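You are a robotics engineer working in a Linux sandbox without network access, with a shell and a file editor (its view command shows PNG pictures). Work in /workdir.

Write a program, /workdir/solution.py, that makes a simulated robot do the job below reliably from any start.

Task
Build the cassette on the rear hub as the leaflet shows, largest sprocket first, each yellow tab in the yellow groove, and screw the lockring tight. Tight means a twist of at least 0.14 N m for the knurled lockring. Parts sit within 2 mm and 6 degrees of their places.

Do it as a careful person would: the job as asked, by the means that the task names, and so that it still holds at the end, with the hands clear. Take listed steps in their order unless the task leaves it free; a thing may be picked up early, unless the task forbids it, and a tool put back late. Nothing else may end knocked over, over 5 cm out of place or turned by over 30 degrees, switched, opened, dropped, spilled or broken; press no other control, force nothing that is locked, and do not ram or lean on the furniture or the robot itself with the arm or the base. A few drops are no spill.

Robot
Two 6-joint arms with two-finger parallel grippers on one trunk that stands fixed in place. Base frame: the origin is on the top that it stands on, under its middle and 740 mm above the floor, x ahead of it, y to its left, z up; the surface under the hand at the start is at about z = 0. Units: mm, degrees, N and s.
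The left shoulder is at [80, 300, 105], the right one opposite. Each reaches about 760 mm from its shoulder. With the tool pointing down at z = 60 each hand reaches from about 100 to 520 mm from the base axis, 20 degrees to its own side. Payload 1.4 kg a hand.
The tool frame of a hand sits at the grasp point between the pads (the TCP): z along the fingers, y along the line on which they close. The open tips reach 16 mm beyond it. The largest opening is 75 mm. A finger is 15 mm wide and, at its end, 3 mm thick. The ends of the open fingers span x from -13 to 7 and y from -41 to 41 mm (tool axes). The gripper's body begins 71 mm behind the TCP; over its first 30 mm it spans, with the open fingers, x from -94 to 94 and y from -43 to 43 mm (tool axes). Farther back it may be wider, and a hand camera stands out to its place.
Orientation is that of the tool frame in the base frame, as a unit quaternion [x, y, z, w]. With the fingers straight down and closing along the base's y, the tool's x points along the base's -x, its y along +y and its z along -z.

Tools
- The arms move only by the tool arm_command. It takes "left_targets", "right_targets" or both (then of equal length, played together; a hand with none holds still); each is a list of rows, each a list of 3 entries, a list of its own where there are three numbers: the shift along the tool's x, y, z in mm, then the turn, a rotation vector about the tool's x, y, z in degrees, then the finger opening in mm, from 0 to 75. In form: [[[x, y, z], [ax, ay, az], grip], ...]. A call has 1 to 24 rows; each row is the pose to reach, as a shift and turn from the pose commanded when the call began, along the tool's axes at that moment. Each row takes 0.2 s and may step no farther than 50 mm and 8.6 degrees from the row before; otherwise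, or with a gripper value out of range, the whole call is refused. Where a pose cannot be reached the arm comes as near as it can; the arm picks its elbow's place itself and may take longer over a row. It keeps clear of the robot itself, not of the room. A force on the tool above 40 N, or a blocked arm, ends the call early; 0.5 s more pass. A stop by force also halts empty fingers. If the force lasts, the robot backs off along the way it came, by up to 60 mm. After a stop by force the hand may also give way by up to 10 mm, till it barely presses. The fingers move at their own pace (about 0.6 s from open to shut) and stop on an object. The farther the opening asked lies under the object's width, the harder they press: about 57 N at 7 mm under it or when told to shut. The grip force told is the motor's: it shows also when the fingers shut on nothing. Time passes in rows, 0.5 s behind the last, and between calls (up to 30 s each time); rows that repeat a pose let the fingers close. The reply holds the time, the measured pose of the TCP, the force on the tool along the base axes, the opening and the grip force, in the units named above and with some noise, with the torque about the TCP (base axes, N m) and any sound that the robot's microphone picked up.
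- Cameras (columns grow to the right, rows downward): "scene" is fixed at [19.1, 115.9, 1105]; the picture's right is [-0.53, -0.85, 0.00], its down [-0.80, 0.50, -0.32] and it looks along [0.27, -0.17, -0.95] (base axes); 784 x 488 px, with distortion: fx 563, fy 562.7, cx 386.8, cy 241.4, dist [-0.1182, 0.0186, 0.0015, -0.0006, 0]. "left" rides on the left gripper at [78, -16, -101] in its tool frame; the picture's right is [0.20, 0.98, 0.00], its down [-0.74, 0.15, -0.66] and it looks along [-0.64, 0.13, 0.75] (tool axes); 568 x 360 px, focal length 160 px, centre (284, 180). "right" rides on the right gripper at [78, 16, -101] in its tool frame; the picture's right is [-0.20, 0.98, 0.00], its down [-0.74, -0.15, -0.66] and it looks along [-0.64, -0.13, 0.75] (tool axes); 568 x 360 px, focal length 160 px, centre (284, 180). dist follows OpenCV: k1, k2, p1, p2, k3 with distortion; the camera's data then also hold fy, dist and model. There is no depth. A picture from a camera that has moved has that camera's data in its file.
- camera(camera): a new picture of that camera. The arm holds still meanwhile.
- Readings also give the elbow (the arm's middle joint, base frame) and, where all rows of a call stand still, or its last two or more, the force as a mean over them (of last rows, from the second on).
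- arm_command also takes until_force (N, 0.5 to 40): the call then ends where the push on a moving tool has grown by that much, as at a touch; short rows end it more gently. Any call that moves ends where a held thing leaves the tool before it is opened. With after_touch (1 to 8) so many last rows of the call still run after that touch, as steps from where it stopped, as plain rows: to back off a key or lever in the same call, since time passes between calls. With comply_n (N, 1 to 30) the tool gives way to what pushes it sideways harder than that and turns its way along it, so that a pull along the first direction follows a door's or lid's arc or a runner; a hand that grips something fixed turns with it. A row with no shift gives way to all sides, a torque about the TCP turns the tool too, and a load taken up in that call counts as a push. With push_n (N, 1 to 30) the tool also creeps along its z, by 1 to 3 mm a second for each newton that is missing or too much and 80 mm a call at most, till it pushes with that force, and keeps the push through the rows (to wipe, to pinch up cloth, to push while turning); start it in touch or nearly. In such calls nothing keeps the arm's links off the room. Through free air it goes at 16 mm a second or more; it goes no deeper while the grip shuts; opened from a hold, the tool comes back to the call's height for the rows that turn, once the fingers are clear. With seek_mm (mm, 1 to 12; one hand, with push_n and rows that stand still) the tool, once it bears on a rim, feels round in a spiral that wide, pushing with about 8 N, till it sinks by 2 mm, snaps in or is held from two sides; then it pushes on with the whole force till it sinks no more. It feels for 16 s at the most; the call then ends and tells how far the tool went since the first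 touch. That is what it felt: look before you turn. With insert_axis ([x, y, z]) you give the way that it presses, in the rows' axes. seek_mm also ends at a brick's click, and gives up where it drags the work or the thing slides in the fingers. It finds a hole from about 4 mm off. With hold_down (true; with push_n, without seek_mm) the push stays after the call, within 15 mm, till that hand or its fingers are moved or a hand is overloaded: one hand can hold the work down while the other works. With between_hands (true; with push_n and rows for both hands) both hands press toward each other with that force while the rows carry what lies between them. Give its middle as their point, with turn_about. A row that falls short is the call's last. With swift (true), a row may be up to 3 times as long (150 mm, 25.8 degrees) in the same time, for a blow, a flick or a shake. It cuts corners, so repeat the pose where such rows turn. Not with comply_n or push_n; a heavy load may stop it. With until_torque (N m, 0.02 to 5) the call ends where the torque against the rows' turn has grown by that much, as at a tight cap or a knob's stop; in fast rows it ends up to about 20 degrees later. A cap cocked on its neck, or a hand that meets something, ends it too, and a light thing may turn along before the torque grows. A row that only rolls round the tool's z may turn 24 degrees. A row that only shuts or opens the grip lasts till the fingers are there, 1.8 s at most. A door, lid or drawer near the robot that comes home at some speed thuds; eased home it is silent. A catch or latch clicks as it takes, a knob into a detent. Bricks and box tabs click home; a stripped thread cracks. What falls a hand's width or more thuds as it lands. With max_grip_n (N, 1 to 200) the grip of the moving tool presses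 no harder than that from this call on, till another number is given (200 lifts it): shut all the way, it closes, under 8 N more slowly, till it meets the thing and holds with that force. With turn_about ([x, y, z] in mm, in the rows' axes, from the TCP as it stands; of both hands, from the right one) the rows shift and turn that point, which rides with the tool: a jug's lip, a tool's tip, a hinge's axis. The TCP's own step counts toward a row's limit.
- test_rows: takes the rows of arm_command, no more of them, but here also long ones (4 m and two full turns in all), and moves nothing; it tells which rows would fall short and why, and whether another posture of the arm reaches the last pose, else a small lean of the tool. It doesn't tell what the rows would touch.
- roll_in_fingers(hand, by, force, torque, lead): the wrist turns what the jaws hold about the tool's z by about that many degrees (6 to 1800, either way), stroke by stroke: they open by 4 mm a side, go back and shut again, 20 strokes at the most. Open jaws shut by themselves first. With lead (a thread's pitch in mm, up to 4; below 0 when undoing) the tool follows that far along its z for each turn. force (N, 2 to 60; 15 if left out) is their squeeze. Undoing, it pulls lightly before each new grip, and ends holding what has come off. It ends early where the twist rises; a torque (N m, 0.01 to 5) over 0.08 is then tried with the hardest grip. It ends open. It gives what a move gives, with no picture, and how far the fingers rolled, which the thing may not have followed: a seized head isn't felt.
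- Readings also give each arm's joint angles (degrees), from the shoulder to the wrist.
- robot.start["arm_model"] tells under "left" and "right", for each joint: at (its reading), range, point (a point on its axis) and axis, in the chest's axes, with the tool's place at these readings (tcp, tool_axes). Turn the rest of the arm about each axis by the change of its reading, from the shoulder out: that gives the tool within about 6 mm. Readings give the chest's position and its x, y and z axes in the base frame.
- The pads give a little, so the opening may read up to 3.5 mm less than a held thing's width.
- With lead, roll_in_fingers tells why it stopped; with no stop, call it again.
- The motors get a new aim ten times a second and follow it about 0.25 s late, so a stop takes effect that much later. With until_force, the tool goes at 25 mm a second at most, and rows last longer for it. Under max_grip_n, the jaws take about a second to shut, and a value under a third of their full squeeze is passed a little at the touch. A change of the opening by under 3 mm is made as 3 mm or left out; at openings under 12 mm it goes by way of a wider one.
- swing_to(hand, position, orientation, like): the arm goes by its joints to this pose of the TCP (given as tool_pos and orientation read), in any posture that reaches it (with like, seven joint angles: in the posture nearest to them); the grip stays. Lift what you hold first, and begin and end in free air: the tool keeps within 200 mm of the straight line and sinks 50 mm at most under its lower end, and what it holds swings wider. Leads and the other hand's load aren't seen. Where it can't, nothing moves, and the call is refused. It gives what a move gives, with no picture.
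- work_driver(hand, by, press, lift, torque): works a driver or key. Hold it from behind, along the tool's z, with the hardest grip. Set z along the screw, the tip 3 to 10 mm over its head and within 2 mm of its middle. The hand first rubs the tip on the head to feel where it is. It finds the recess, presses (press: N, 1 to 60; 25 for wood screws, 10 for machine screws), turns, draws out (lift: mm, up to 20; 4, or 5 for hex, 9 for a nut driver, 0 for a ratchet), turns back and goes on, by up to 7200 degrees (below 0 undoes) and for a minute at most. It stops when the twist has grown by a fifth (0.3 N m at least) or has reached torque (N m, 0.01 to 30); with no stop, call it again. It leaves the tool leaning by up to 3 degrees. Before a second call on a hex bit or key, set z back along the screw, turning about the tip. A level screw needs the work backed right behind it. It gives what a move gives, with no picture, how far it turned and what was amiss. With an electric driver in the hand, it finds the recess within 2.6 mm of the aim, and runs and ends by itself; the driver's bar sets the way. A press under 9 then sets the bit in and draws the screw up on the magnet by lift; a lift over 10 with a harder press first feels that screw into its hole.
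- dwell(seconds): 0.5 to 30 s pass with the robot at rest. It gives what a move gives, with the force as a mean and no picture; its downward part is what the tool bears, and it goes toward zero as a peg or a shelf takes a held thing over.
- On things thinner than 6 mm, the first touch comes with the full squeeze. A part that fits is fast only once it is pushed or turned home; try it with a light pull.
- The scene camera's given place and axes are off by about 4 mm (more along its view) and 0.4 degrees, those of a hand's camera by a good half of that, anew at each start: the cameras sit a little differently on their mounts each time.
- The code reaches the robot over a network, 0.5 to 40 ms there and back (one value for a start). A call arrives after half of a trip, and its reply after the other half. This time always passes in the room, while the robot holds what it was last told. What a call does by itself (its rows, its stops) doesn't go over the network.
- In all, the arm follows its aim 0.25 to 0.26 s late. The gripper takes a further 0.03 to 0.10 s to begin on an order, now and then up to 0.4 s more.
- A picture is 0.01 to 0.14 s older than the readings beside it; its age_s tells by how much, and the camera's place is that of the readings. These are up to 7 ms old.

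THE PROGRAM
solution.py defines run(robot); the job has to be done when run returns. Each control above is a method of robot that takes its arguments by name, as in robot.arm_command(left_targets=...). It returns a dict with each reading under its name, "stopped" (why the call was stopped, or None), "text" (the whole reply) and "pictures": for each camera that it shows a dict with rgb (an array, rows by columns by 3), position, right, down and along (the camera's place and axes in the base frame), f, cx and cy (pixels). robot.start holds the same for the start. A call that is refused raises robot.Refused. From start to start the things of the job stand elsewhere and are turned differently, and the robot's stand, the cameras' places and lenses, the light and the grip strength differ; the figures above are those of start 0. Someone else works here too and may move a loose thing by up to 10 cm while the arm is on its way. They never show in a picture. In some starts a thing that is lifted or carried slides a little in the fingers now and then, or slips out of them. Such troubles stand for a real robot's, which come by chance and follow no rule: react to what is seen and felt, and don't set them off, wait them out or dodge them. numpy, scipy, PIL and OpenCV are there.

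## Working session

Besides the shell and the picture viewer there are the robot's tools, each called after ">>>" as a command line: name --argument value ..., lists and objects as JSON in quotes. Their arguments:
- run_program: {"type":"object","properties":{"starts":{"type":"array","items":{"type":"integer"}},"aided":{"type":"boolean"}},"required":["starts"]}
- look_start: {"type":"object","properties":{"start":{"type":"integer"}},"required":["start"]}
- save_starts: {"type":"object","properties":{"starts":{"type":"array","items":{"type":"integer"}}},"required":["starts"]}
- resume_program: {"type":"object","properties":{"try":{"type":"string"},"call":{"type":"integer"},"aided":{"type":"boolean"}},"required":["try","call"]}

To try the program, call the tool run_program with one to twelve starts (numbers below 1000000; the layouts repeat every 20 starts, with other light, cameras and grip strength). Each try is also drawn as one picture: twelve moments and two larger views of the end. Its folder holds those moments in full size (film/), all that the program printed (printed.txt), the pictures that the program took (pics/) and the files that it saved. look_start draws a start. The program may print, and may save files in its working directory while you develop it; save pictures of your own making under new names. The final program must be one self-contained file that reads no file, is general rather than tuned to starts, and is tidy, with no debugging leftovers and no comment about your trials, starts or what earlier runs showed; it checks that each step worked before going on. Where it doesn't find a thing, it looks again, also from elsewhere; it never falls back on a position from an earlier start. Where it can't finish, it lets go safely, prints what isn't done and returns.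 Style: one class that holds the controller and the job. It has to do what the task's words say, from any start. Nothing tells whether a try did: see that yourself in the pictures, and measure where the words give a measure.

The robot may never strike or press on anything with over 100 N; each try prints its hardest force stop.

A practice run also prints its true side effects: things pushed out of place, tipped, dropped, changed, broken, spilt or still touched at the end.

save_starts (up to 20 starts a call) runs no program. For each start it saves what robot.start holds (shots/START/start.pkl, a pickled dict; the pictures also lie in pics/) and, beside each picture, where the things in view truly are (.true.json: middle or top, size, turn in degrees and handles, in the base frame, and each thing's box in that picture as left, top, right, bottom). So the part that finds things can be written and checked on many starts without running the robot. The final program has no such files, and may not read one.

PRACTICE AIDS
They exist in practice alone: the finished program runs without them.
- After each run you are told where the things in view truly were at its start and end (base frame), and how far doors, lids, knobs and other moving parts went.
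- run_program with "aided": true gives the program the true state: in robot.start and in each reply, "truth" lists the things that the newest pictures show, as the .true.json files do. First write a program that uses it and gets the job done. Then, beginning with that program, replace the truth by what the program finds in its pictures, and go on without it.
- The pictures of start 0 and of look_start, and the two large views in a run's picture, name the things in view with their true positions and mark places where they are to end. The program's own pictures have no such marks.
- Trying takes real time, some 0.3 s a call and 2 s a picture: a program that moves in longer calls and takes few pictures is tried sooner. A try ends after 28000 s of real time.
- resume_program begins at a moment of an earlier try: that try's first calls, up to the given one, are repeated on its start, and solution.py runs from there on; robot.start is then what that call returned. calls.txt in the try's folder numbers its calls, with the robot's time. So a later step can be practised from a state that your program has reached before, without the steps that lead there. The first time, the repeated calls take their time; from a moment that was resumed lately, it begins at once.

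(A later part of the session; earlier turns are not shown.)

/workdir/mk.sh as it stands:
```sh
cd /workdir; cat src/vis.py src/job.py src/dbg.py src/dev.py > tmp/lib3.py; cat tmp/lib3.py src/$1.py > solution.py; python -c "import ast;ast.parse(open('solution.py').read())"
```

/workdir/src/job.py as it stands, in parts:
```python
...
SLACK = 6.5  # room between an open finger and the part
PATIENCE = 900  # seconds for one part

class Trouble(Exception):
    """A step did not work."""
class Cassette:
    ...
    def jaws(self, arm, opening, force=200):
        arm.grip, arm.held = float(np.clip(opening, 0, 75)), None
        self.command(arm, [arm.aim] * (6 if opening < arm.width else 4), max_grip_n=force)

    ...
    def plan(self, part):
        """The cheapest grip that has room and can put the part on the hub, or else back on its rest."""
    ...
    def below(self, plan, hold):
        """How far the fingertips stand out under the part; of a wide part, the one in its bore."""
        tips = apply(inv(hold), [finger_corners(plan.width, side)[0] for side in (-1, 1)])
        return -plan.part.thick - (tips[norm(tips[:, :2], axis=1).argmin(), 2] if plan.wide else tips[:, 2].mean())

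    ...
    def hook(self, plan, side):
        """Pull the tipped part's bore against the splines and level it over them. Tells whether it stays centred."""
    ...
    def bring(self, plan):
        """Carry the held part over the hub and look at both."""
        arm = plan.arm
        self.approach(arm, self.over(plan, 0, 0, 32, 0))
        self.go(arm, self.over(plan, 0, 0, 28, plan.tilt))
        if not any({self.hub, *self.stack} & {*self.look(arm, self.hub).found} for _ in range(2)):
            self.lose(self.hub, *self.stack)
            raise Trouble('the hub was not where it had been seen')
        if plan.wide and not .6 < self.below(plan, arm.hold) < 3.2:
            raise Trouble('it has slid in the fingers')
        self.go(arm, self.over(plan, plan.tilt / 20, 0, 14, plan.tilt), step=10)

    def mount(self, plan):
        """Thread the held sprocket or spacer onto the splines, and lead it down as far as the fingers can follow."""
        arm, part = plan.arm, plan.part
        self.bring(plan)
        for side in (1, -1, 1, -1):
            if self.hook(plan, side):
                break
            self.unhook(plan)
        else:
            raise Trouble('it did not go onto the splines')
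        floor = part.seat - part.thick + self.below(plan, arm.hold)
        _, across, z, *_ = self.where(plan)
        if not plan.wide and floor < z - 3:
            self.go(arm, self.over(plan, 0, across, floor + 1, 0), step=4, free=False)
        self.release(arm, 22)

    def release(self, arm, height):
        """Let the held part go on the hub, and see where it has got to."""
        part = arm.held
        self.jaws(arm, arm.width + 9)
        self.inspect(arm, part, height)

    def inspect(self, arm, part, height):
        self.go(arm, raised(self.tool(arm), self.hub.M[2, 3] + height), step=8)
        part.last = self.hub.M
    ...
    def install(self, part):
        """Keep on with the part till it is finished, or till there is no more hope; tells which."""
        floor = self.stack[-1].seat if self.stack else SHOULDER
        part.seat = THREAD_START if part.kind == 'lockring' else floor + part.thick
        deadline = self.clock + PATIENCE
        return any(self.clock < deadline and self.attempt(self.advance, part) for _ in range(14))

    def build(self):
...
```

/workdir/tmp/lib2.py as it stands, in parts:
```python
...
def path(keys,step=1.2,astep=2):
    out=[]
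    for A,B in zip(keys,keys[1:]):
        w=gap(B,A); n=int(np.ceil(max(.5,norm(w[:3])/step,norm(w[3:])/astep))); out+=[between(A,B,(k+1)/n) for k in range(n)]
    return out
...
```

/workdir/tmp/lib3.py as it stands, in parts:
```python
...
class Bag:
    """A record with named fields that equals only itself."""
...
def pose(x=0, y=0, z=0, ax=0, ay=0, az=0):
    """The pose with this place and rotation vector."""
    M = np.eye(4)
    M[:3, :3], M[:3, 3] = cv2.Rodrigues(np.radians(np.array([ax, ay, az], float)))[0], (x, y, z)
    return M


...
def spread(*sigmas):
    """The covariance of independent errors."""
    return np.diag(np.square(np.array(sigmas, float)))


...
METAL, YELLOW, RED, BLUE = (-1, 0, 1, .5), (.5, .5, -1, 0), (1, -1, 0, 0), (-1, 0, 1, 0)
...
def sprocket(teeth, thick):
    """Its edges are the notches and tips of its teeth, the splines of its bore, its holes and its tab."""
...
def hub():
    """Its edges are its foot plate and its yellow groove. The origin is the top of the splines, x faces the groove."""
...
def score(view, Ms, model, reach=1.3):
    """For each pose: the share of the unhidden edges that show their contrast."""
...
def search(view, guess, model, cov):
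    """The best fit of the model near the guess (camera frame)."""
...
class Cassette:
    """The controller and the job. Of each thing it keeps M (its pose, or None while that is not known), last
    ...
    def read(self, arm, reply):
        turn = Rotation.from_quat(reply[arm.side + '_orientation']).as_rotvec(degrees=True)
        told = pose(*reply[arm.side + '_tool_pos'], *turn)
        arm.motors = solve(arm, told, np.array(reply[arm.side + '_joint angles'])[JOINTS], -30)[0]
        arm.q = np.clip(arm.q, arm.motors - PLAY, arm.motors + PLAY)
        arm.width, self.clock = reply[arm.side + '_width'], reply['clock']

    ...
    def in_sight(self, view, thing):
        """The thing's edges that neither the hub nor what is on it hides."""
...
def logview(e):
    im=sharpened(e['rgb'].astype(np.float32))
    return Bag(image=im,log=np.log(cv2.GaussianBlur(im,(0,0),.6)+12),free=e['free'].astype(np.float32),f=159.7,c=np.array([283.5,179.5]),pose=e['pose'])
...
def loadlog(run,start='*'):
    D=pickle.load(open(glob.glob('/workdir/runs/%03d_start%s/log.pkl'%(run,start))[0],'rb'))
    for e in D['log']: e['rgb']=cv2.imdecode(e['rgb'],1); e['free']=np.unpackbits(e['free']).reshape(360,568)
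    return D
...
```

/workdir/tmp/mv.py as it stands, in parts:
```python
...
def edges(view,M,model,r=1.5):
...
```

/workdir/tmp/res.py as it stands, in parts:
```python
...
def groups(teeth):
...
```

```bash
cd /workdir; python - <<'PY'
import re,glob
for f in sorted(glob.glob('runs/05[346]_*/log.txt')+glob.glob('runs/059_*/log.txt')):
    t=open(f).read()
    for m in re.finditer(r'#(\d+) (\d\d) ([lr])(\d+),(-?\d+)( rescue)?;(.*?)(?=#\d+ |\Z)',t,re.S):
        n,p,a,lean,turn,resc,body=m.groups()
        if int(p)<18: continue
        for h in re.finditer(r'((?: level [^;]*;)+) hooked ([^;]*);( (?:bare )?rel[^\n]*)?',body):
            L=[[float(x) for x in s.split()] for s in re.findall(r'level ([^;]*);',h.group(1))]
            w=L[0]
            if w[0]<.4 and (w[0]<-.6 or abs(w[1])>.7 or abs(w[3])>1.5 or 'TRUE' in (h.group(3) or '')):
                print(f[5:17],p,a+lean,turn,' -> '.join(' '.join('%.1f'%x for x in l) for l in L),'|',h.group(2).split()[-1],(h.group(3) or '')[:70])
PY
```

```text
054_start102 26 r14 -20 -0.1 1.0 1.8 0.1 6.9 | p2.4  rel 48 0.80 0.2 
054_start102 18 r14 100 -0.1 0.5 1.2 -3.6 7.2 | p2.5 
054_start103 28 l32 20 -0.7 -0.9 0.7 0.4 5.7 | p0.8  rel 16 0.85 -0.4 
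054_start106 28 l24 20 -0.5 -0.4 1.4 -4.8 5.4 | p1.1 
054_start106 28 l24 20 -0.8 -0.9 1.4 0.2 6.2 | p1.1  rel 17 0.92 -0.5 
054_start106 18 r14 -60 -0.8 -0.9 0.9 -1.9 7.0 | p1.8  rel 103 0.31 -0.5 TRUE [([354.0, -82.0, 141.0], -93.0, 25)] want 127.
054_start106 18 l32 -20 0.1 0.3 0.9 1.9 8.8 | p0.4  rel 174 0.42 -5.9 TRUE [([346.0, -77.0, 141.0], -87.0, 4)] want 127.5
054_start107 28 l26 20 -0.2 -0.9 0.7 0.8 6.4 | p1.0  rel 18 0.82 -0.4 
056_start120 24 r22 100 -0.4 0.1 0.9 -1.6 6.8 -> -6.7 -0.6 2.9 0.6 7.6 | p1.4 
056_start122 28 l14 20 -0.6 -0.7 2.0 -0.1 6.8 | p2.1  rel 18 0.93 2.7 TRUE [([350.0, 20.0, 109.0], -90.0, 8)] want 106.0
056_start123 24 r20 100 0.0 0.1 1.0 -1.9 5.9 -> -6.2 -0.3 2.9 0.5 7.2 | p1.3 
056_start125 28 l24 20 -0.5 0.4 0.7 -4.3 6.8 -> -7.1 -4.7 7.1 0.7 8.1 | p2.2 
056_start125 28 l24 20 -0.1 -0.8 5.4 0.0 6.9 -> -7.6 -2.0 6.9 0.8 7.3 | p2.2 
056_start125 28 l24 20 -0.6 -2.0 5.9 -0.4 7.4 -> -4.4 -0.9 6.2 0.8 6.8 | p2.3 
056_start126 26 r14 -60 -0.7 -0.0 1.8 -0.6 7.0 -> -1.2 -0.2 2.2 0.2 6.8 | p2.2 
056_start126 26 r14 -60 -0.7 -0.4 1.6 -0.3 6.9 -> -2.1 -0.3 2.3 0.1 6.7 | p2.2 
056_start126 26 r14 -60 -0.7 -0.1 1.7 -0.6 7.0 -> -8.0 -0.5 3.5 0.1 7.7 | p2.1 
056_start126 26 r14 -60 -0.9 -0.2 1.7 -0.4 6.8 -> -8.1 -0.4 3.3 -0.0 7.6 | p2.1 
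056_start126 18 r14 -60 -0.8 -0.4 1.0 -0.0 7.6 -> -7.3 1.2 1.6 0.4 6.9 | p2.3 
056_start126 18 r14 -60 -1.1 -0.1 1.4 -0.2 7.3 -> -6.9 1.5 1.6 -1.7 6.9 | p2.2 
056_start126 18 r14 -60 -1.2 -0.2 1.5 -0.5 6.8 -> -7.7 0.0 3.2 0.5 8.6 | p2.4 
056_start126 18 r14 -60 -1.2 0.1 1.8 -0.6 6.8 -> -7.5 1.4 2.6 0.9 7.7 | p2.5 
056_start129 18 r14 60 -1.2 0.5 1.5 -0.0 7.4 -> -6.9 -1.8 2.2 1.8 7.9 | p2.6 
056_start129 18 r14 60 -1.0 0.3 1.6 0.3 7.5 -> -6.3 -3.8 2.3 0.7 8.2 | p2.6 
056_start129 18 r14 60 -0.8 -0.1 1.5 0.3 8.0 -> -5.7 -0.8 2.6 0.2 8.0 | p2.7 
056_start129 18 r14 60 -1.0 -0.5 1.8 0.7 7.4 -> -5.4 -3.8 2.9 -0.3 8.7 | p2.8 
056_start133 18 r14 20 -0.9 0.7 2.0 0.6 7.3 -> -5.8 0.7 2.9 -0.3 8.7 | p2.4 
056_start133 18 r14 20 -1.3 0.4 1.8 1.4 7.1 -> -6.5 0.6 3.4 -0.2 8.8 | p2.4 
056_start133 18 r14 20 -0.8 1.0 2.3 -0.4 7.9 -> -6.5 1.1 2.9 0.7 8.3 | p2.4 
056_start133 18 r14 20 -1.0 0.3 2.0 0.4 7.5 -> -6.1 -2.0 3.3 -0.3 8.3 | p2.6 
056_start133 18 r14 60 -0.9 0.3 1.9 -0.5 8.0 -> -6.0 -1.3 2.1 2.0 7.2 | p1.9 
056_start133 18 r14 60 -1.5 0.0 1.9 0.3 7.6 -> -4.6 -1.7 2.2 0.3 8.2 | p1.7 
056_start133 18 r14 60 -1.1 0.5 1.7 0.6 8.1 -> -7.7 0.8 3.3 0.1 8.3 | p1.8 
056_start133 18 r14 60 -1.4 -0.4 1.7 0.4 7.9 -> -7.0 -0.5 3.0 0.3 8.7 | p1.7 
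056_start133 18 r14 -60 -0.6 -1.2 1.0 -0.2 7.0 -> -7.1 1.0 1.5 -0.7 6.8 | p1.2 
056_start133 18 r14 -60 -3.5 -0.6 2.1 -1.0 7.0 | p1.4 
056_start133 18 r14 -60 -0.8 -0.1 1.7 -1.0 6.8 -> -4.8 0.8 2.0 -0.4 6.9 | p1.1 
056_start138 28 l14 20 -0.6 -0.8 1.3 0.0 6.8 -> -6.8 -2.4 2.9 0.2 7.9 | p1.8 
056_start138 28 l14 20 -0.8 -1.7 1.8 -0.0 7.5 -> -8.3 -1.2 3.7 -0.1 7.6 | p1.7 
056_start138 28 l14 20 -1.0 -1.3 1.8 -0.7 6.7 -> -7.6 -1.5 3.5 0.8 8.3 | p2.0 
056_start138 28 l14 20 -1.2 -0.3 1.5 0.6 6.9 -> -7.8 -0.5 2.7 0.2 7.4 | p2.0 
059_start1/l 26 r14 -20 -1.0 0.4 0.6 -0.4 5.6 -> -1.0 0.5 0.5 -0.0 5.3 | p0.7 
059_start5/l 24 l24 20 -0.9 -0.0 -0.1 0.0 5.4 -> -8.1 -0.8 1.9 0.5 6.2 | p0.7 
```

```bash
cd /workdir; cat > tmp/ps.py <<'PY'
import re,glob,collections,sys
import numpy as np
H=[];G=[]
for f in sorted(sum([glob.glob('runs/%03d_*/log.txt'%int(r)) for r in sys.argv[1].split(',')],[])):
    t=open(f).read()
    for m in re.finditer(r'#(\d+) (\d\d) ([lr])(\d+),(-?\d+)( rescue)?;(.*?)(?=#\d+ |\Z)',t,re.S):
        n,p,a,lean,turn,resc,body=m.groups()
        if int(p)<18 or resc: continue
        g=re.findall(r' g \S+ p(\S+);',body)
        if not g: continue
        hs=list(re.finditer(r'((?: level [^;]*;)+) hooked ([^;]*);( (?:bare )?rel[^\n]*)?',body))
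        for i,h in enumerate(hs):
            rel=h.group(3); w=h.group(2).split()
            H.append((float(w[-1][1:]),float(g[-1]),i,bool(rel) and 'TRUE' not in rel,bool(rel) and 'TRUE' in rel,int(lean),int(p),float(w[2]),float(w[4])))
        G.append((float(g[-1]),int(lean),len(hs),'slipped' in body,'slid' in body,len(g),float(g[0])))
H=np.array(H,float);G=np.array(G,float)
print('by p at hook')
for lo,hi in (-1,.7),(.7,1),(1,1.3),(1.3,1.6),(1.6,1.9),(1.9,2.2),(2.2,4):
    k=(H[:,0]>=lo)&(H[:,0]<hi); print(lo,hi,'n',k.sum(),'ok',int(H[k,3].sum()),'jam',int(H[k,4].sum()),'| first hooks',(k&(H[:,2]==0)).sum(),'ok',int(H[k&(H[:,2]==0),3].sum()))
print('by p at grip')
for lo,hi in (-1,1.2),(1.2,1.4),(1.4,1.6),(1.6,1.8),(1.8,2),(2,2.2),(2.2,4):
    k=(H[:,1]>=lo)&(H[:,1]<hi)&(H[:,2]==0); g=(G[:,0]>=lo)&(G[:,0]<hi)
    print(lo,hi,'first hooks',k.sum(),'ok',int(H[k,3].sum()),'jam',int(H[k,4].sum()),'dp %.2f+-%.2f'%((H[k,0]-H[k,1]).mean(),(H[k,0]-H[k,1]).std()),'| picks',g.sum(),'hooks',int(G[g,2].sum()),'slipped',int(G[g,3].sum()),'slid',int(G[g,4].sum()))
d=G[:,6]-1.3-G[:,1]/50; print('first grip miss %.2f +- %.2f'%(np.median(d),d.clip(-1.5,1.5).std()),'grips per pick %.2f'%G[:,5].mean())
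PY
python tmp/ps.py 53,54,56,59
```

```text
by p at hook
-1 0.7 n 5 ok 1 jam 1 | first hooks 2 ok 0
0.7 1 n 14 ok 4 jam 0 | first hooks 8 ok 2
1 1.3 n 31 ok 20 jam 0 | first hooks 24 ok 15
1.3 1.6 n 25 ok 18 jam 0 | first hooks 22 ok 16
1.6 1.9 n 59 ok 41 jam 1 | first hooks 52 ok 39
1.9 2.2 n 28 ok 20 jam 1 | first hooks 24 ok 20
2.2 4 n 35 ok 13 jam 0 | first hooks 19 ok 11
by p at grip
-1 1.2 first hooks 5 ok 1 jam 0 dp -0.18+-0.39 | picks 10 hooks 9 slipped 0 slid 1
1.2 1.4 first hooks 11 ok 5 jam 0 dp -0.18+-0.30 | picks 14 hooks 14 slipped 1 slid 0
1.4 1.6 first hooks 33 ok 24 jam 0 dp -0.12+-0.36 | picks 37 hooks 44 slipped 1 slid 1
1.6 1.8 first hooks 39 ok 30 jam 0 dp -0.03+-0.23 | picks 47 hooks 40 slipped 4 slid 0
1.8 2 first hooks 26 ok 20 jam 1 dp -0.06+-0.30 | picks 32 hooks 29 slipped 3 slid 1
2 2.2 first hooks 28 ok 19 jam 0 dp -0.06+-0.26 | picks 30 hooks 45 slipped 1 slid 0
2.2 4 first hooks 9 ok 4 jam 1 dp -0.04+-0.16 | picks 10 hooks 16 slipped 1 slid 0
first grip miss 0.02 +- 0.52 grips per pick 1.21
```

```bash
cd /workdir; python tmp/p.py 63 232 440 566 0.5 6 | wc -l
```

```text
20
```

View /workdir/tmp/a.png

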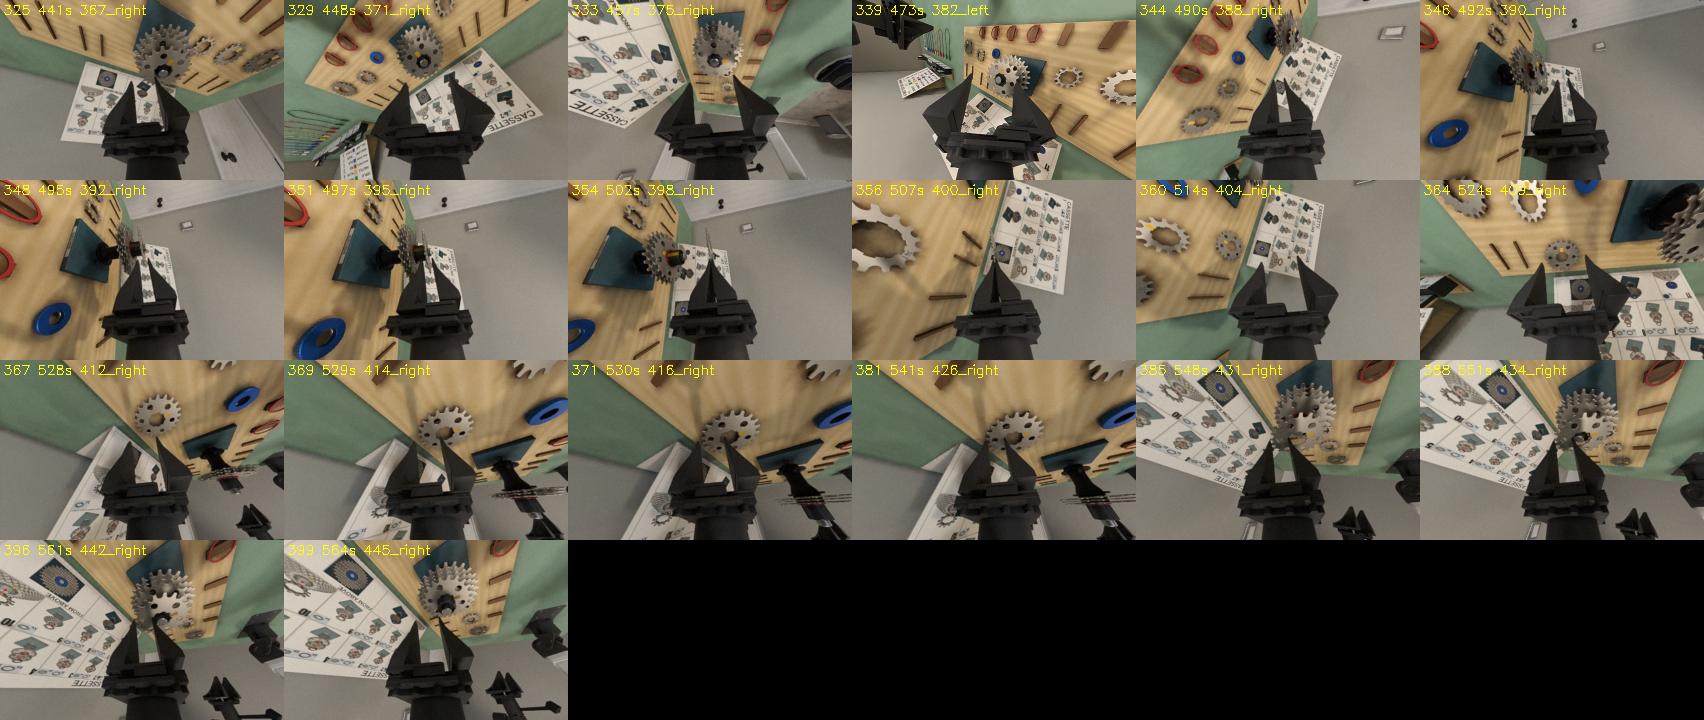

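```bash
cd /workdir; python tmp/p.py 63 237 800 965 1.7 7 215,55,355,200 | wc -l; cp tmp/a.png tmp/b.png; awk '$2>610 && $2<640' runs/063_start224/calls.txt | tr '\n' ';'; python tmp/p.py 63 224 610 635 .6 4
```

```text
33
478 611.1 s arm_command;479 611.1 s camera;480 613.4 s arm_command;481 613.4 s camera;482 615.1 s arm_command;483 617.0 s arm_command;484 617.0 s camera;485 617.2 s test_rows;486 617.2 s test_rows;487 617.3 s test_rows;488 617.3 s test_rows;489 617.3 s test_rows;490 617.3 s test_rows;491 617.4 s test_rows;492 617.4 s test_rows;493 617.4 s test_rows;494 617.4 s test_rows;495 617.5 s test_rows;496 617.5 s test_rows;497 617.5 s test_rows;498 617.6 s test_rows;499 617.6 s test_rows;500 617.6 s test_rows;501 617.7 s test_rows;502 617.7 s test_rows;503 617.8 s test_rows;504 617.8 s test_rows;505 617.8 s test_rows;506 617.9 s test_rows;507 617.9 s test_rows;508 617.9 s test_rows;509 618.0 s test_rows;510 618.0 s test_rows;511 618.0 s test_rows;512 618.1 s test_rows;513 618.1 s test_rows;514 618.2 s test_rows;515 618.2 s test_rows;516 618.2 s test_rows;517 618.3 s test_rows;518 618.3 s test_rows;519 618.4 s test_rows;520 618.4 s test_rows;521 618.4 s test_rows;522 618.5 s test_rows;523 618.5 s test_rows;524 618.5 s test_rows;525 618.5 s test_rows;526 618.6 s test_rows;527 618.6 s test_rows;528 618.6 s test_rows;529 618.7 s test_rows;530 621.0 s arm_command;531 621.1 s test_rows;532 626.5 s arm_command;533 627.4 s arm_command;534 630.9 s arm_command;535 630.9 s camera;536 632.6 s arm_command;537 632.6 s camera;538 633.8 s arm_command;539 633.9 s camera;540 634.6 s arm_command;541 636.6 s arm_command;542 636.6 s camera;543 638.0 s arm_command;479 611.1 528_left.png [175. -27. 198.]
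481 613.4 530_left.png [178. -29. 202.]
484 617.0 533_left.png [178. -29. 236.]
535 630.9 584_right.png [  90. -183.  159.]
537 632.6 586_right.png [  92. -185.  118.]
539 633.9 588_right.png [  91. -186.  108.]
```

View /workdir/tmp/b.png

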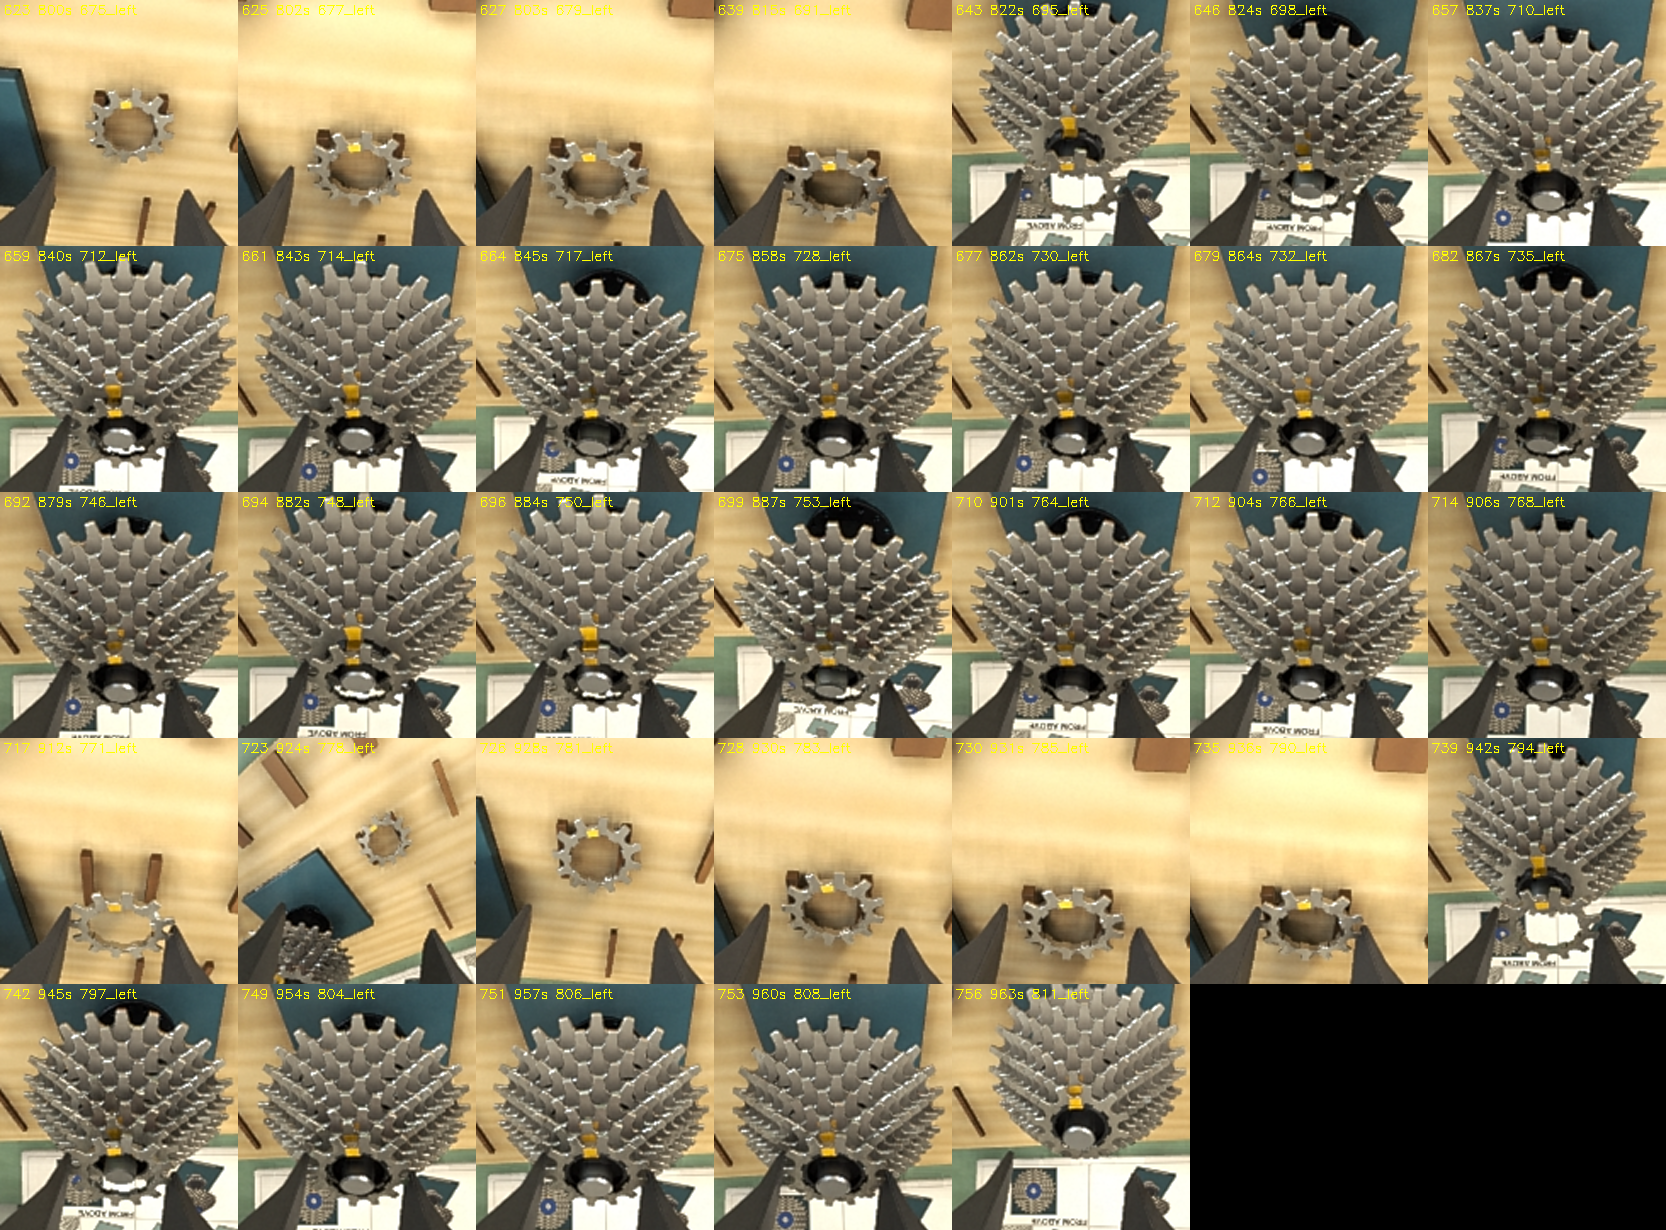

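```bash
cd /workdir; python - <<'PY'
s=open('src/job.py').read()
def rep(a,b,n=1):
    global s
    assert s.count(a)==n,(a,s.count(a)); s=s.replace(a,b)
rep('''        if plan.wide and not .6 < self.below(plan, arm.hold) < 3.2:
            raise Trouble('it has slid in the fingers')
''','')
rep('''        for side in (1, -1, 1, -1):
            if self.hook(plan, side):
''','''        for side, deepest in (1, 3.2), (-1, 2.3), (1, 2.3), (-1, 2.3):
            if plan.wide and not .6 < self.below(plan, arm.hold) < deepest:
                raise Trouble('it has slid in the fingers')
            if self.hook(plan, side):
''')
rep('''        """Let the held part go on the hub, and see where it has got to."""
        part = arm.held
        self.jaws(arm, arm.width + 9)
        self.inspect(arm, part, height)

    def inspect(self, arm, part, height):
''','''        """Let the held part go on the hub. Round a small sprocket the jaws open fully, to clear the next one's rim."""
        part = arm.held
        self.jaws(arm, 75 if 25 < part.radius < 36 else arm.width + 9)
        self.inspect(arm, part, height)

    def inspect(self, arm, part, height):
        """Lift the hand to this height over the splines, and see where the part has got to."""
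''')
rep("PATIENCE = 900 ","PATIENCE = 1500 ")
rep("for _ in range(14))\n","for _ in range(20))\n")
open('src/job.py','w').write(s)
PY
sh mk.sh y2; timeout 500 python tmp/mock.py | tail -3; cat src/y1[0-2].py | head -60; ls runs/056_start121 runs/056_start125 | head -70 | tr '\n' ' '
```

```text
 strokes 84 14; stroke 2268 z9.1 T0.61 [];898 s: the lockring is in its place.
The cassette is built and the lockring is tight.
DONE 693
def run(robot):
    c=resume(robot,43,'15',4)
    try:
        for p in c.parts:
            if p.kind=='sprocket': p.edges=model(p.name).edges
        for p in c.stack: c.put(p,c.hub.M@pose(z=p.seat),.2,.2,.2,.1,.1,1,like=c.hub)
        c.proceed()
        part=c.parts[-1]; plan=c.fetch(part); arm=plan.arm; print(arm.width)
        c.travel(arm, c.over(plan, 0, 0, 32, 0)); c.look(arm,c.hub); c.plan_=plan; c.save('lock'); print('#',c.robot.n)
    except Trouble as e: print('TROUBLE',e)
    finally: c.dump()
def run(robot):
    c=resume(robot,44,'lock',4); plan=c.plan_; arm=plan.arm; part=plan.part
    try:
        c.go(arm,c.over(plan,0,0,13,0),step=8); c.look(arm,c.hub)
        c.settle(arm,c.over(plan,0,0,12,0)@c.underside(plan),c.underside(plan),(.5,.5,2,1,1,5))
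        c.press(plan,*np.linspace((0,0,11,0,0,0,0),(0,0,7,0,0,0,1),5))
        c.jaws(arm,50); c.put(part,c.hub.M@pose(z=15),.2,.2,1,.2,.2,1,like=c.hub); part.seat=15; c.stack.append(part)
        def at(a,dz=0): return c.top(plan)@pose(z=(inv(c.hub.M)@part.M)[2,3]+dz+.5,az=a)@inv(plan.frame)@plan.grip
        A=40; force=12; n=0
        c.follow(arm,[at(a) for a in np.linspace(0,A,7)[1:]])
        for k in range(50):
            c.look(arm,part); e=six(inv(at(A))@c.tool(arm))
            if abs(e[:3]/[2.5,2.5,1]).max()>1: c.settle(arm,at(A),np.eye(4),(2.5,2.5,1,2,2,4))
            c.jaws(arm,0,force); w=arm.width
            c.follow(arm,[at(a) for a in np.linspace(A,-A,14)[1:]])
            T=arm.torque[2]; t=c.robot.last['text']
            if k%4==0 or T>.14: print(k,'e',flat(e[:3]),'z%.1f'%(inv(c.hub.M)@part.M)[2,3],c.true(part)[0][:2],'w',w,arm.width,'T',arm.torque,'lag6 %.1f'%(arm.aim-arm.motors)[5],'F',flat(c.robot.last[arm.side+'_ft_force']),c.robot.last[arm.side+'_finger_force'],[l for l in t.split('\n') if 'sound' in l or 'hear' in l])
            c.jaws(arm,50); part.M=pose(z=-2*A/360*(T<.2))@part.M; c.loosen(part,0,0,.15,0,0,0)
            c.follow(arm,[at(a) for a in np.linspace(-A,A,14)[1:]])
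            if k==30: c.save('lock2'); print('#',c.robot.n)
            if T>.2:
                n+=1; force=(12,12,20,35,200,200,0)[n]
                if not force: break
        c.look(arm,part); print(c.true(part),c.true(c.hub),c.true(c.parts[0]))
    except Trouble as e: print('TROUBLE',e)
    finally: c.dump()
def run(robot):
    c=resume(robot,48,'lock2',4); plan=c.plan_; arm=plan.arm; part=plan.part
    try:
        def at(a,dz=0): return c.top(plan)@pose(z=8.2+dz,az=a)@inv(plan.frame)@plan.grip
        c.put(part,c.hub.M@pose(z=8.2),.2,.2,.5,.2,.2,1,like=c.hub)
        for force in (20,35,200,200):
            c.follow(arm,[at(20)]); c.look(arm,part); c.settle(arm,at(20),np.eye(4),(1.5,1.5,.7,2,2,4)); c.look(arm,part)
            print('force',force,'e',flat(six(inv(at(20))@c.tool(arm))),'z%.1f'%(inv(c.hub.M)@part.M)[2,3],c.true(part)[0][:2])
            c.jaws(arm,0,force)
            for k in range(5):
                q=arm.motors[5]
                c.command(arm,[arm.aim+np.eye(6)[5]*2])
                r=c.robot.last; c.look(arm,part)
                print('  w',arm.width,'ff',r[arm.side+'_finger_force'],'T',arm.torque,'J6 %.1f lag %.1f'%(arm.motors[5]-q,(arm.aim-arm.motors)[5]),'F',flat(r[arm.side+'_ft_force']),c.true(part)[0][:2],c.true(c.hub)[0][1],[l for l in r['text'].split('\n') if 'sound' in l or 'hear' in l])
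            c.jaws(arm,50)
        print(r['text'])
        c.look(arm,part); print(c.true(part),c.true(c.hub),c.true(c.parts[0]))
    except Trouble as e: print('TROUBLE',e)
    finally: c.dump()
runs/056_start121: calls.txt ck_108.pkl ck_143.pkl ck_173.pkl ck_216.pkl ck_247.pkl ck_283.pkl ck_309.pkl ck_349.pkl ck_379.pkl ck_413.pkl ck_445.pkl ck_46.pkl ck_482.pkl ck_510.pkl ck_569.pkl ck_602.pkl ck_79.pkl film film.png log.pkl log.txt pics printed.txt solution.py  runs/056_start125: calls.txt ck_121.pkl ck_157.pkl ck_235.pkl ck_271.pkl ck_312.pkl ck_342.pkl ck_38.pkl ck_388.pkl ck_420.pkl ck_474.pkl ck_506.pkl ck_528.pkl ck_563.pkl ck_591.pkl ck_621.pkl ck_653.pkl ck_667.pkl ck_727.pkl ck_757.pkl ck_807.pkl ck_842.pkl film film.png log.pkl log.txt pics printed.txt solution.py 
```

```bash
cd /workdir; sed -n 60,104p src/vis.py; sed -n 160,300p src/vis.py
```

```text
def tilt_of(M):
    return np.degrees(np.arccos(np.clip(M[2, 2], -1, 1)))


def wrap(a, period=360):
    return (a + period / 2) % period - period / 2


def spread(*sigmas):
    """The covariance of independent errors."""
    return np.diag(np.square(np.array(sigmas, float)))


# Edge models. A row holds a point, its outward normal, its tangent, the height of the wall under it,
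# weights on log RGB that give more inside the edge than outside, and a weight on mere brightness steps.
# A part's origin is the middle of its top face, with x towards its yellow tab. "rest" is the height of that
# face while the part waits, and "probes" are pairs of radii on and off the thing's colour.

METAL, YELLOW, RED, BLUE = (-1, 0, 1, .5), (.5, .5, -1, 0), (1, -1, 0, 0), (-1, 0, 1, 0)
DARK, LIGHT = (-.33, -.33, -.33, 0), (.33, .33, .33, 0)


def arc(r, angles, colour=DARK, x=0, z=0, out=1, wall=0):
    a = np.radians(angles)
    N = np.c_[np.cos(a), np.sin(a), 0 * a]
    return np.c_[N * r + [x, 0, z], out * N, np.cross([0, 0, 1], N), np.tile([wall, *colour], (len(a), 1))]


def circle(r, n, colour=DARK, **more):
    return arc(r, np.arange(n) * 360 / n, colour, **more)


def line(a, b, n, normal, colour, wall=0):
    a, b = np.array(a, float), np.array(b, float)
    P = a + (b - a) * ((np.arange(n) + .5) / n)[:, None]
    return np.c_[P, np.tile([*normal, *(b - a) / norm(b - a), wall, *colour], (n, 1))]


def moved(M, model):
    R = M[:3, :3].T
    return np.c_[apply(M, model[:, :3]), model[:, 3:6] @ R, model[:, 6:9] @ R, model[:, 9:]]




def sharpened(image):
    """The picture with the edges of a blurred camera steepened to those of a sharp one."""
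    detail = image - cv2.GaussianBlur(image, (0, 0), 1.3)
    for amount in np.arange(0, 3, .4):
        sharp = (image + amount * detail).clip(0, 255)
        fine, coarse = (np.hypot(*np.gradient(cv2.GaussianBlur(sharp.mean(2), (0, 0), s))) for s in (.5, 1.5))
        edges = (coarse > np.percentile(coarse, 97)) & (coarse >= .97 * cv2.dilate(coarse, np.ones((3, 3))))
        if np.median(cv2.dilate(fine, np.ones((2, 2)))[edges] / coarse[edges]) > 2.1:
            break
    return sharp


def make_view(picture):
    """A picture with its camera; "free" marks the pixels that the hand and its load leave free."""
    image = sharpened(picture['rgb'].astype(np.float32))
    axes = np.array([picture['right'], picture['down'], picture['along']], float).T
    return Bag(image=image, log=np.log(cv2.GaussianBlur(image, (0, 0), .6) + 12),
               free=np.ones(image.shape[:2], np.float32), f=picture['f'],
               c=np.array([picture['cx'], picture['cy']]) - .5, pose=pose(*picture['position'], *rvec(axes)))


def project(view, P):
    return P[..., :2] / np.maximum(P[..., 2:], 1) * view.f + view.c


def sample(image, uv, how=cv2.INTER_LINEAR):
    uv = uv.clip(-9999, 9999).astype(np.float32)
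    return cv2.remap(image, uv[..., 0], uv[..., 1], how)


def patch(view, points, margin):
    """The part of the picture that these points (camera frame) span, widened or narrowed by a margin."""
    mask = np.zeros(view.free.shape, np.uint8)
    hull = cv2.convexHull(project(view, points).clip(-3000, 3000).round().astype(np.int32))
    cv2.fillConvexPoly(mask, hull, 1)
    return cv2.polylines(mask, [hull], True, int(margin > 0), 2 * abs(margin)) > 0


def outline(view, M, model):
    """The model's visible edge points, their pixels and their normals in the picture."""
    P = model[:, :3].copy()
    P[:, 2] -= model[:, 9] * (((inv(M)[:3, 3] - P) * model[:, 3:6]).sum(1) > 0)
    uv = project(view, apply(M, P))
    t = project(view, apply(M, P + .1 * model[:, 6:9])) - uv
    n = np.c_[t[:, 1], -t[:, 0]] / (norm(t, axis=1)[:, None] + 1e-12)
    n *= np.sign(((project(view, apply(M, P + .1 * model[:, 3:6])) - uv) * n).sum(1))[:, None]
    return P, uv, n


def contrast_of(step, model):
    """How much a step in log RGB across each edge looks like that edge."""
    brightness = model[..., 13] * abs(step.mean(-1)) - (model[..., 13] == 0) - .03
    return np.maximum((step * model[..., 10:13]).sum(-1), brightness)


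def score(view, Ms, model, reach=1.3):
    """For each pose: the share of the unhidden edges that show their contrast."""
    P, _, n = outline(view, Ms[0], model)
    uv = project(view, P @ Ms[:, :3, :3].transpose(0, 2, 1) + Ms[:, None, :3, 3])
    inner, outer = uv - reach * n, uv + reach * n
    contrast = contrast_of(sample(view.log, inner) - sample(view.log, outer), model)
    free = sample(view.free, inner) * sample(view.free, outer) > .99
    return ((4 * contrast).clip(-1, 1) * free).sum(1) / np.maximum(free.sum(1), .35 * len(model))


def refine(view, M, model, guess, cov):
    """Pull the pose M (camera frame) onto the picture's edges; cov tells how far from the guess it may lie.
    A seventh unknown is the fraction of a pixel by which all outlines look swollen."""
    prior, swell = np.diag([0.] * 6 + [6]), 0
    prior[:6, :6] = inv(cov)
    for r in (3, 2, 1.5, 1.2, 1.2):
        P, uv, n = outline(view, M, model)
        s = np.arange(-r - 1, r + 1.01, .25)
        along = uv[:, None] + (s + swell)[None, :, None] * n[:, None]
        tone, colour = sample(view.log, along), sample(view.image, along, cv2.INTER_CUBIC)
        contrast = contrast_of(tone[:, :-8] - tone[:, 8:], model[:, None])
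        slope, s = norm(colour[:, 2:-6] - colour[:, 6:-2], axis=2), s[4:-4]
        merit = contrast.clip(0, .3) * (np.sqrt(slope) if r < 2.5 else 1) * np.exp(-.5 * (s / (1.5 * r)) ** 2)
        k = merit.argmax(1)
        away = abs(s - s[k][:, None])
        peak = np.maximum(merit - .6 * merit.max(1)[:, None], 0) * (away < 1.3) + 1e-9 * (away == 0)
        found = uv + (peak @ s / peak.sum(1) + swell)[:, None] * n
        trust = (contrast[np.arange(len(k)), k] / .2).clip(0, 1) ** 2 * (k > 0) * (k < len(s) - 1)
        trust *= sample(view.free, along).min(1) > .99
        for _ in range(3):
            C = apply(M, P)
            depth, nf = np.maximum(C[:, 2:], 1), n * view.f
            miss = ((project(view, C) - found) * n).sum(1) + swell
            grad = np.c_[nf, -(nf * C[:, :2] / depth).sum(1)] / depth @ M[:3, :3]
            J = np.c_[grad, np.radians(np.cross(P, grad)), np.ones(len(P))]
            w = 2 * trust / (1 + (3 * miss / r) ** 2)
            H = J.T @ (J * w[:, None]) + prior
            x = -np.linalg.solve(H, J.T @ (w * miss) + prior @ np.r_[six(inv(guess) @ M), swell])
            M, swell = M @ pose(*x[:6]), swell + x[6]
    step = six(inv(guess) @ M)
    return Bag(M=M, cov=inv(H)[:6, :6], step=step, surprise=step @ prior[:6, :6] @ step,
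               score=score(view, M[None], model)[0])


def search(view, guess, model, cov):
    """The best fit of the model near the guess (camera frame)."""
    pixels = np.sqrt(np.trace(cov[:3, :3]) + np.trace(cov[3:, 3:]) / 4) * view.f / norm(guess[:3, 3])
    if pixels < 1.2:
        return refine(view, guess, model, guess, cov)
    random, x, count = np.random.default_rng(0), np.zeros((1, 6)), int(np.clip(40 * pixels ** 2, 200, 5000))
    for scale, n, reach in ((1.3, count, 2.2), (.3, count // 3, 1.6)):
        parents = x[random.integers(len(x), size=n)]
        x = np.vstack([x, parents + scale * random.normal(size=(n, 6)) @ np.linalg.cholesky(cov).T])
        steps = np.tile(np.eye(4), (len(x), 1, 1))
        steps[:, :3, :3], steps[:, :3, 3] = Rotation.from_rotvec(x[:, 3:], degrees=True).as_matrix(), x[:, :3]
        x = x[np.argsort(-score(view, guess @ steps, model[::1 + len(model) // 130], reach))[:8]]
    fits = [refine(view, guess @ pose(*step), model, guess, cov) for step in x[:3]]
    return max(fits, key=lambda fit: fit.score - fit.surprise / 150)


def best_of(fits):
    return max(fits, key=lambda fit: fit.score)


def tab_angle(view, M):
    """At which angle the sprocket at M (camera frame) shows its yellow tab, or None."""
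    uv = project(view, apply(M, [circle(r, 180)[:, :3] for r in (18.3, 19.3)]))
    yellow = sample(view.log, uv).mean(0) @ YELLOW[:3]
    free = sample(view.free, uv).min(0) > .99
    yellow = np.where(free, yellow - np.median(yellow[free]), np.nan) if free.any() else free * np.nan
    bump = np.nan_to_num(sum(np.roll(yellow, k) * (1 if abs(k) < 5 else -.6) for k in range(-10, 11)) / 9)
    return wrap(2 * bump.argmax()) if bump.max() > .2 else None


def candidates(view, thing, count, far):
    """Level poses, nearer than x = far, where the picture shows a round patch of the thing's size and colour."""
    cell, height, sight = 1.5, min(thing.rest, 20), 600 if thing.kind == 'hub' else 330
    X, Y = np.meshgrid(np.arange(40, 640, cell), view.pose[1, 3] + np.arange(-400, 400, cell), indexing='ij')
    P = apply(inv(view.pose), np.dstack([X, Y, X * 0 + height]))
    uv = project(view, P)
    tint = sample(view.log, uv) @ np.float32(thing.colour[:3])
    free = (sample(view.free, uv) > .99) & (P[..., 2] > 20) & (norm(P, axis=2) < sight)
    total, known = np.zeros_like(tint), np.zeros_like(tint)
    for radii, way in product(thing.probes, circle(1, 20)[:, :2]):
```

```bash
cd /workdir; cat > tmp/t12.py <<'PY'
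import sys; sys.path.insert(0,'tmp')
from lib3 import *
from multiprocessing import Pool
P12,P14=sprocket(12,4.3),sprocket(14,1.8)
def vis(view,H,M,part,extra=[]):
    c=Bag(hub=Bag(M=H),parts=extra,on_hub=lambda p:True); part.M=M
    return Cassette.in_sight(c,view,part)
def one(d):
    run,s=int(d[5:8]),d.split('start')[1]; out=[]
    for e in loadlog(run,s)['log']:
        if e['tag'] in('rel 12-','rel 14-') and not e['held']:
            v=logview(e); H=e['things'][0][1]; r=[]
            for part,z in (P12,.5),(P14,-3.8):
                M=H@pose(z=z); f=search(v,inv(v.pose)@M,vis(v,H,M,part),spread(.4,.4,2,1,1,1.5))
                r+=[f.score,f.step[2],score(v,f.M[None],part.edges[part.edges[:,12]==YELLOW[2]])[0]]
            T=e['truth']; T=T.get('things',[]) if isinstance(T,dict) else T
            out.append((e['tag'],d[5:],r,[x['centre'][2] for x in T if x['name'].startswith('twelve')]))
    return out
R=sum(Pool(4).map(one,sorted(glob.glob('runs/05[46]_start*'))),[])
for tag,d,r,t in sorted(R): print(tag,d,'12T %.2f dz %.1f tab %.2f | 14T %.2f dz %.1f tab %.2f'%tuple(r),t)
PY
python tmp/t12.py
```

```text
rel 12- 054_start100 12T 0.70 dz -0.4 tab 1.00 | 14T 0.46 dz -0.6 tab 0.98 [139.0]
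rel 12- 054_start102 12T 0.75 dz -0.4 tab 1.00 | 14T 0.48 dz -0.7 tab 0.98 [139.0]
rel 12- 054_start104 12T 0.68 dz -0.6 tab 1.00 | 14T 0.42 dz -0.5 tab 0.99 [139.0]
rel 12- 054_start107 12T 0.67 dz -0.4 tab 1.00 | 14T 0.38 dz 4.9 tab 0.99 [139.0]
rel 12- 054_start109 12T 0.78 dz -0.3 tab 1.00 | 14T 0.51 dz -0.5 tab 0.77 [139.0]
rel 12- 054_start118 12T 0.67 dz -0.3 tab 1.00 | 14T 0.42 dz -0.5 tab 0.85 [139.0]
rel 12- 056_start120 12T 0.67 dz -0.4 tab 1.00 | 14T 0.44 dz 2.0 tab 1.00 [139.0]
rel 12- 056_start121 12T 0.71 dz -0.4 tab 1.00 | 14T 0.45 dz -0.6 tab 1.00 [139.0]
rel 12- 056_start122 12T 0.80 dz -0.2 tab 1.00 | 14T 0.57 dz -0.5 tab 0.85 [139.0]
rel 12- 056_start123 12T 0.73 dz -0.4 tab 1.00 | 14T 0.48 dz -0.6 tab 0.89 [139.0]
rel 12- 056_start124 12T 0.67 dz -0.8 tab 1.00 | 14T 0.34 dz 5.5 tab 0.91 [139.0]
rel 12- 056_start125 12T 0.70 dz -0.3 tab 1.00 | 14T 0.39 dz -0.0 tab 0.91 [139.0]
rel 12- 056_start126 12T 0.74 dz -0.6 tab 1.00 | 14T 0.47 dz -1.0 tab 0.95 [139.0]
rel 12- 056_start129 12T 0.82 dz -0.3 tab 1.00 | 14T 0.52 dz -0.4 tab 0.93 [139.0]
rel 12- 056_start131 12T 0.76 dz -0.1 tab 1.00 | 14T 0.52 dz -0.5 tab 0.97 [139.0]
rel 12- 056_start133 12T 0.83 dz 0.7 tab 1.00 | 14T 0.71 dz -0.1 tab 0.83 [139.0]
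rel 12- 056_start137 12T 0.72 dz -0.5 tab 1.00 | 14T 0.45 dz -0.9 tab 0.96 [139.0]
rel 12- 056_start138 12T 0.73 dz -0.4 tab 1.00 | 14T 0.50 dz -0.6 tab 0.95 [139.0]
rel 14- 054_start100 12T 0.43 dz 0.4 tab 1.00 | 14T 0.65 dz -0.2 tab 1.00 [18.0]
rel 14- 054_start102 12T 0.39 dz 2.1 tab 1.00 | 14T 0.66 dz -0.6 tab 1.00 [18.0]
rel 14- 054_start104 12T 0.40 dz 0.6 tab 1.00 | 14T 0.62 dz -0.4 tab 1.00 [18.0]
rel 14- 054_start107 12T 0.37 dz 0.4 tab 1.00 | 14T 0.53 dz -0.3 tab 1.00 [18.0]
rel 14- 054_start109 12T 0.38 dz 3.0 tab 1.00 | 14T 0.60 dz -0.5 tab 1.00 [18.0]
rel 14- 054_start118 12T 0.35 dz 1.2 tab 1.00 | 14T 0.64 dz -0.3 tab 1.00 [18.0]
rel 14- 056_start120 12T 0.43 dz 0.6 tab 1.00 | 14T 0.57 dz -0.3 tab 1.00 [18.0]
rel 14- 056_start121 12T 0.51 dz 1.3 tab 1.00 | 14T 0.76 dz -0.4 tab 1.00 [18.0]
rel 14- 056_start122 12T 0.47 dz 4.7 tab 0.62 | 14T 0.77 dz -0.1 tab 1.00 [18.0]
rel 14- 056_start123 12T 0.42 dz 5.7 tab 0.97 | 14T 0.67 dz -0.2 tab 1.00 [18.0]
rel 14- 056_start124 12T 0.39 dz 1.6 tab 1.00 | 14T 0.63 dz -0.4 tab 1.00 [18.0]
rel 14- 056_start125 12T 0.41 dz 5.6 tab 0.96 | 14T 0.62 dz -0.4 tab 1.00 [18.0]
rel 14- 056_start126 12T 0.37 dz 4.3 tab 1.00 | 14T 0.65 dz -0.2 tab 1.00 [18.0]
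rel 14- 056_start129 12T 0.38 dz 2.9 tab 0.98 | 14T 0.53 dz -0.6 tab 1.00 [18.0]
rel 14- 056_start131 12T 0.38 dz 3.8 tab 1.00 | 14T 0.65 dz -0.3 tab 1.00 [18.0]
rel 14- 056_start133 12T 0.55 dz 1.1 tab 1.00 | 14T 0.85 dz -1.7 tab 1.00 [18.0]
rel 14- 056_start137 12T 0.39 dz 3.3 tab 1.00 | 14T 0.61 dz -0.4 tab 1.00 [18.0]
rel 14- 056_start138 12T 0.41 dz 3.9 tab 1.00 | 14T 0.63 dz -0.5 tab 1.00 [18.0]
```

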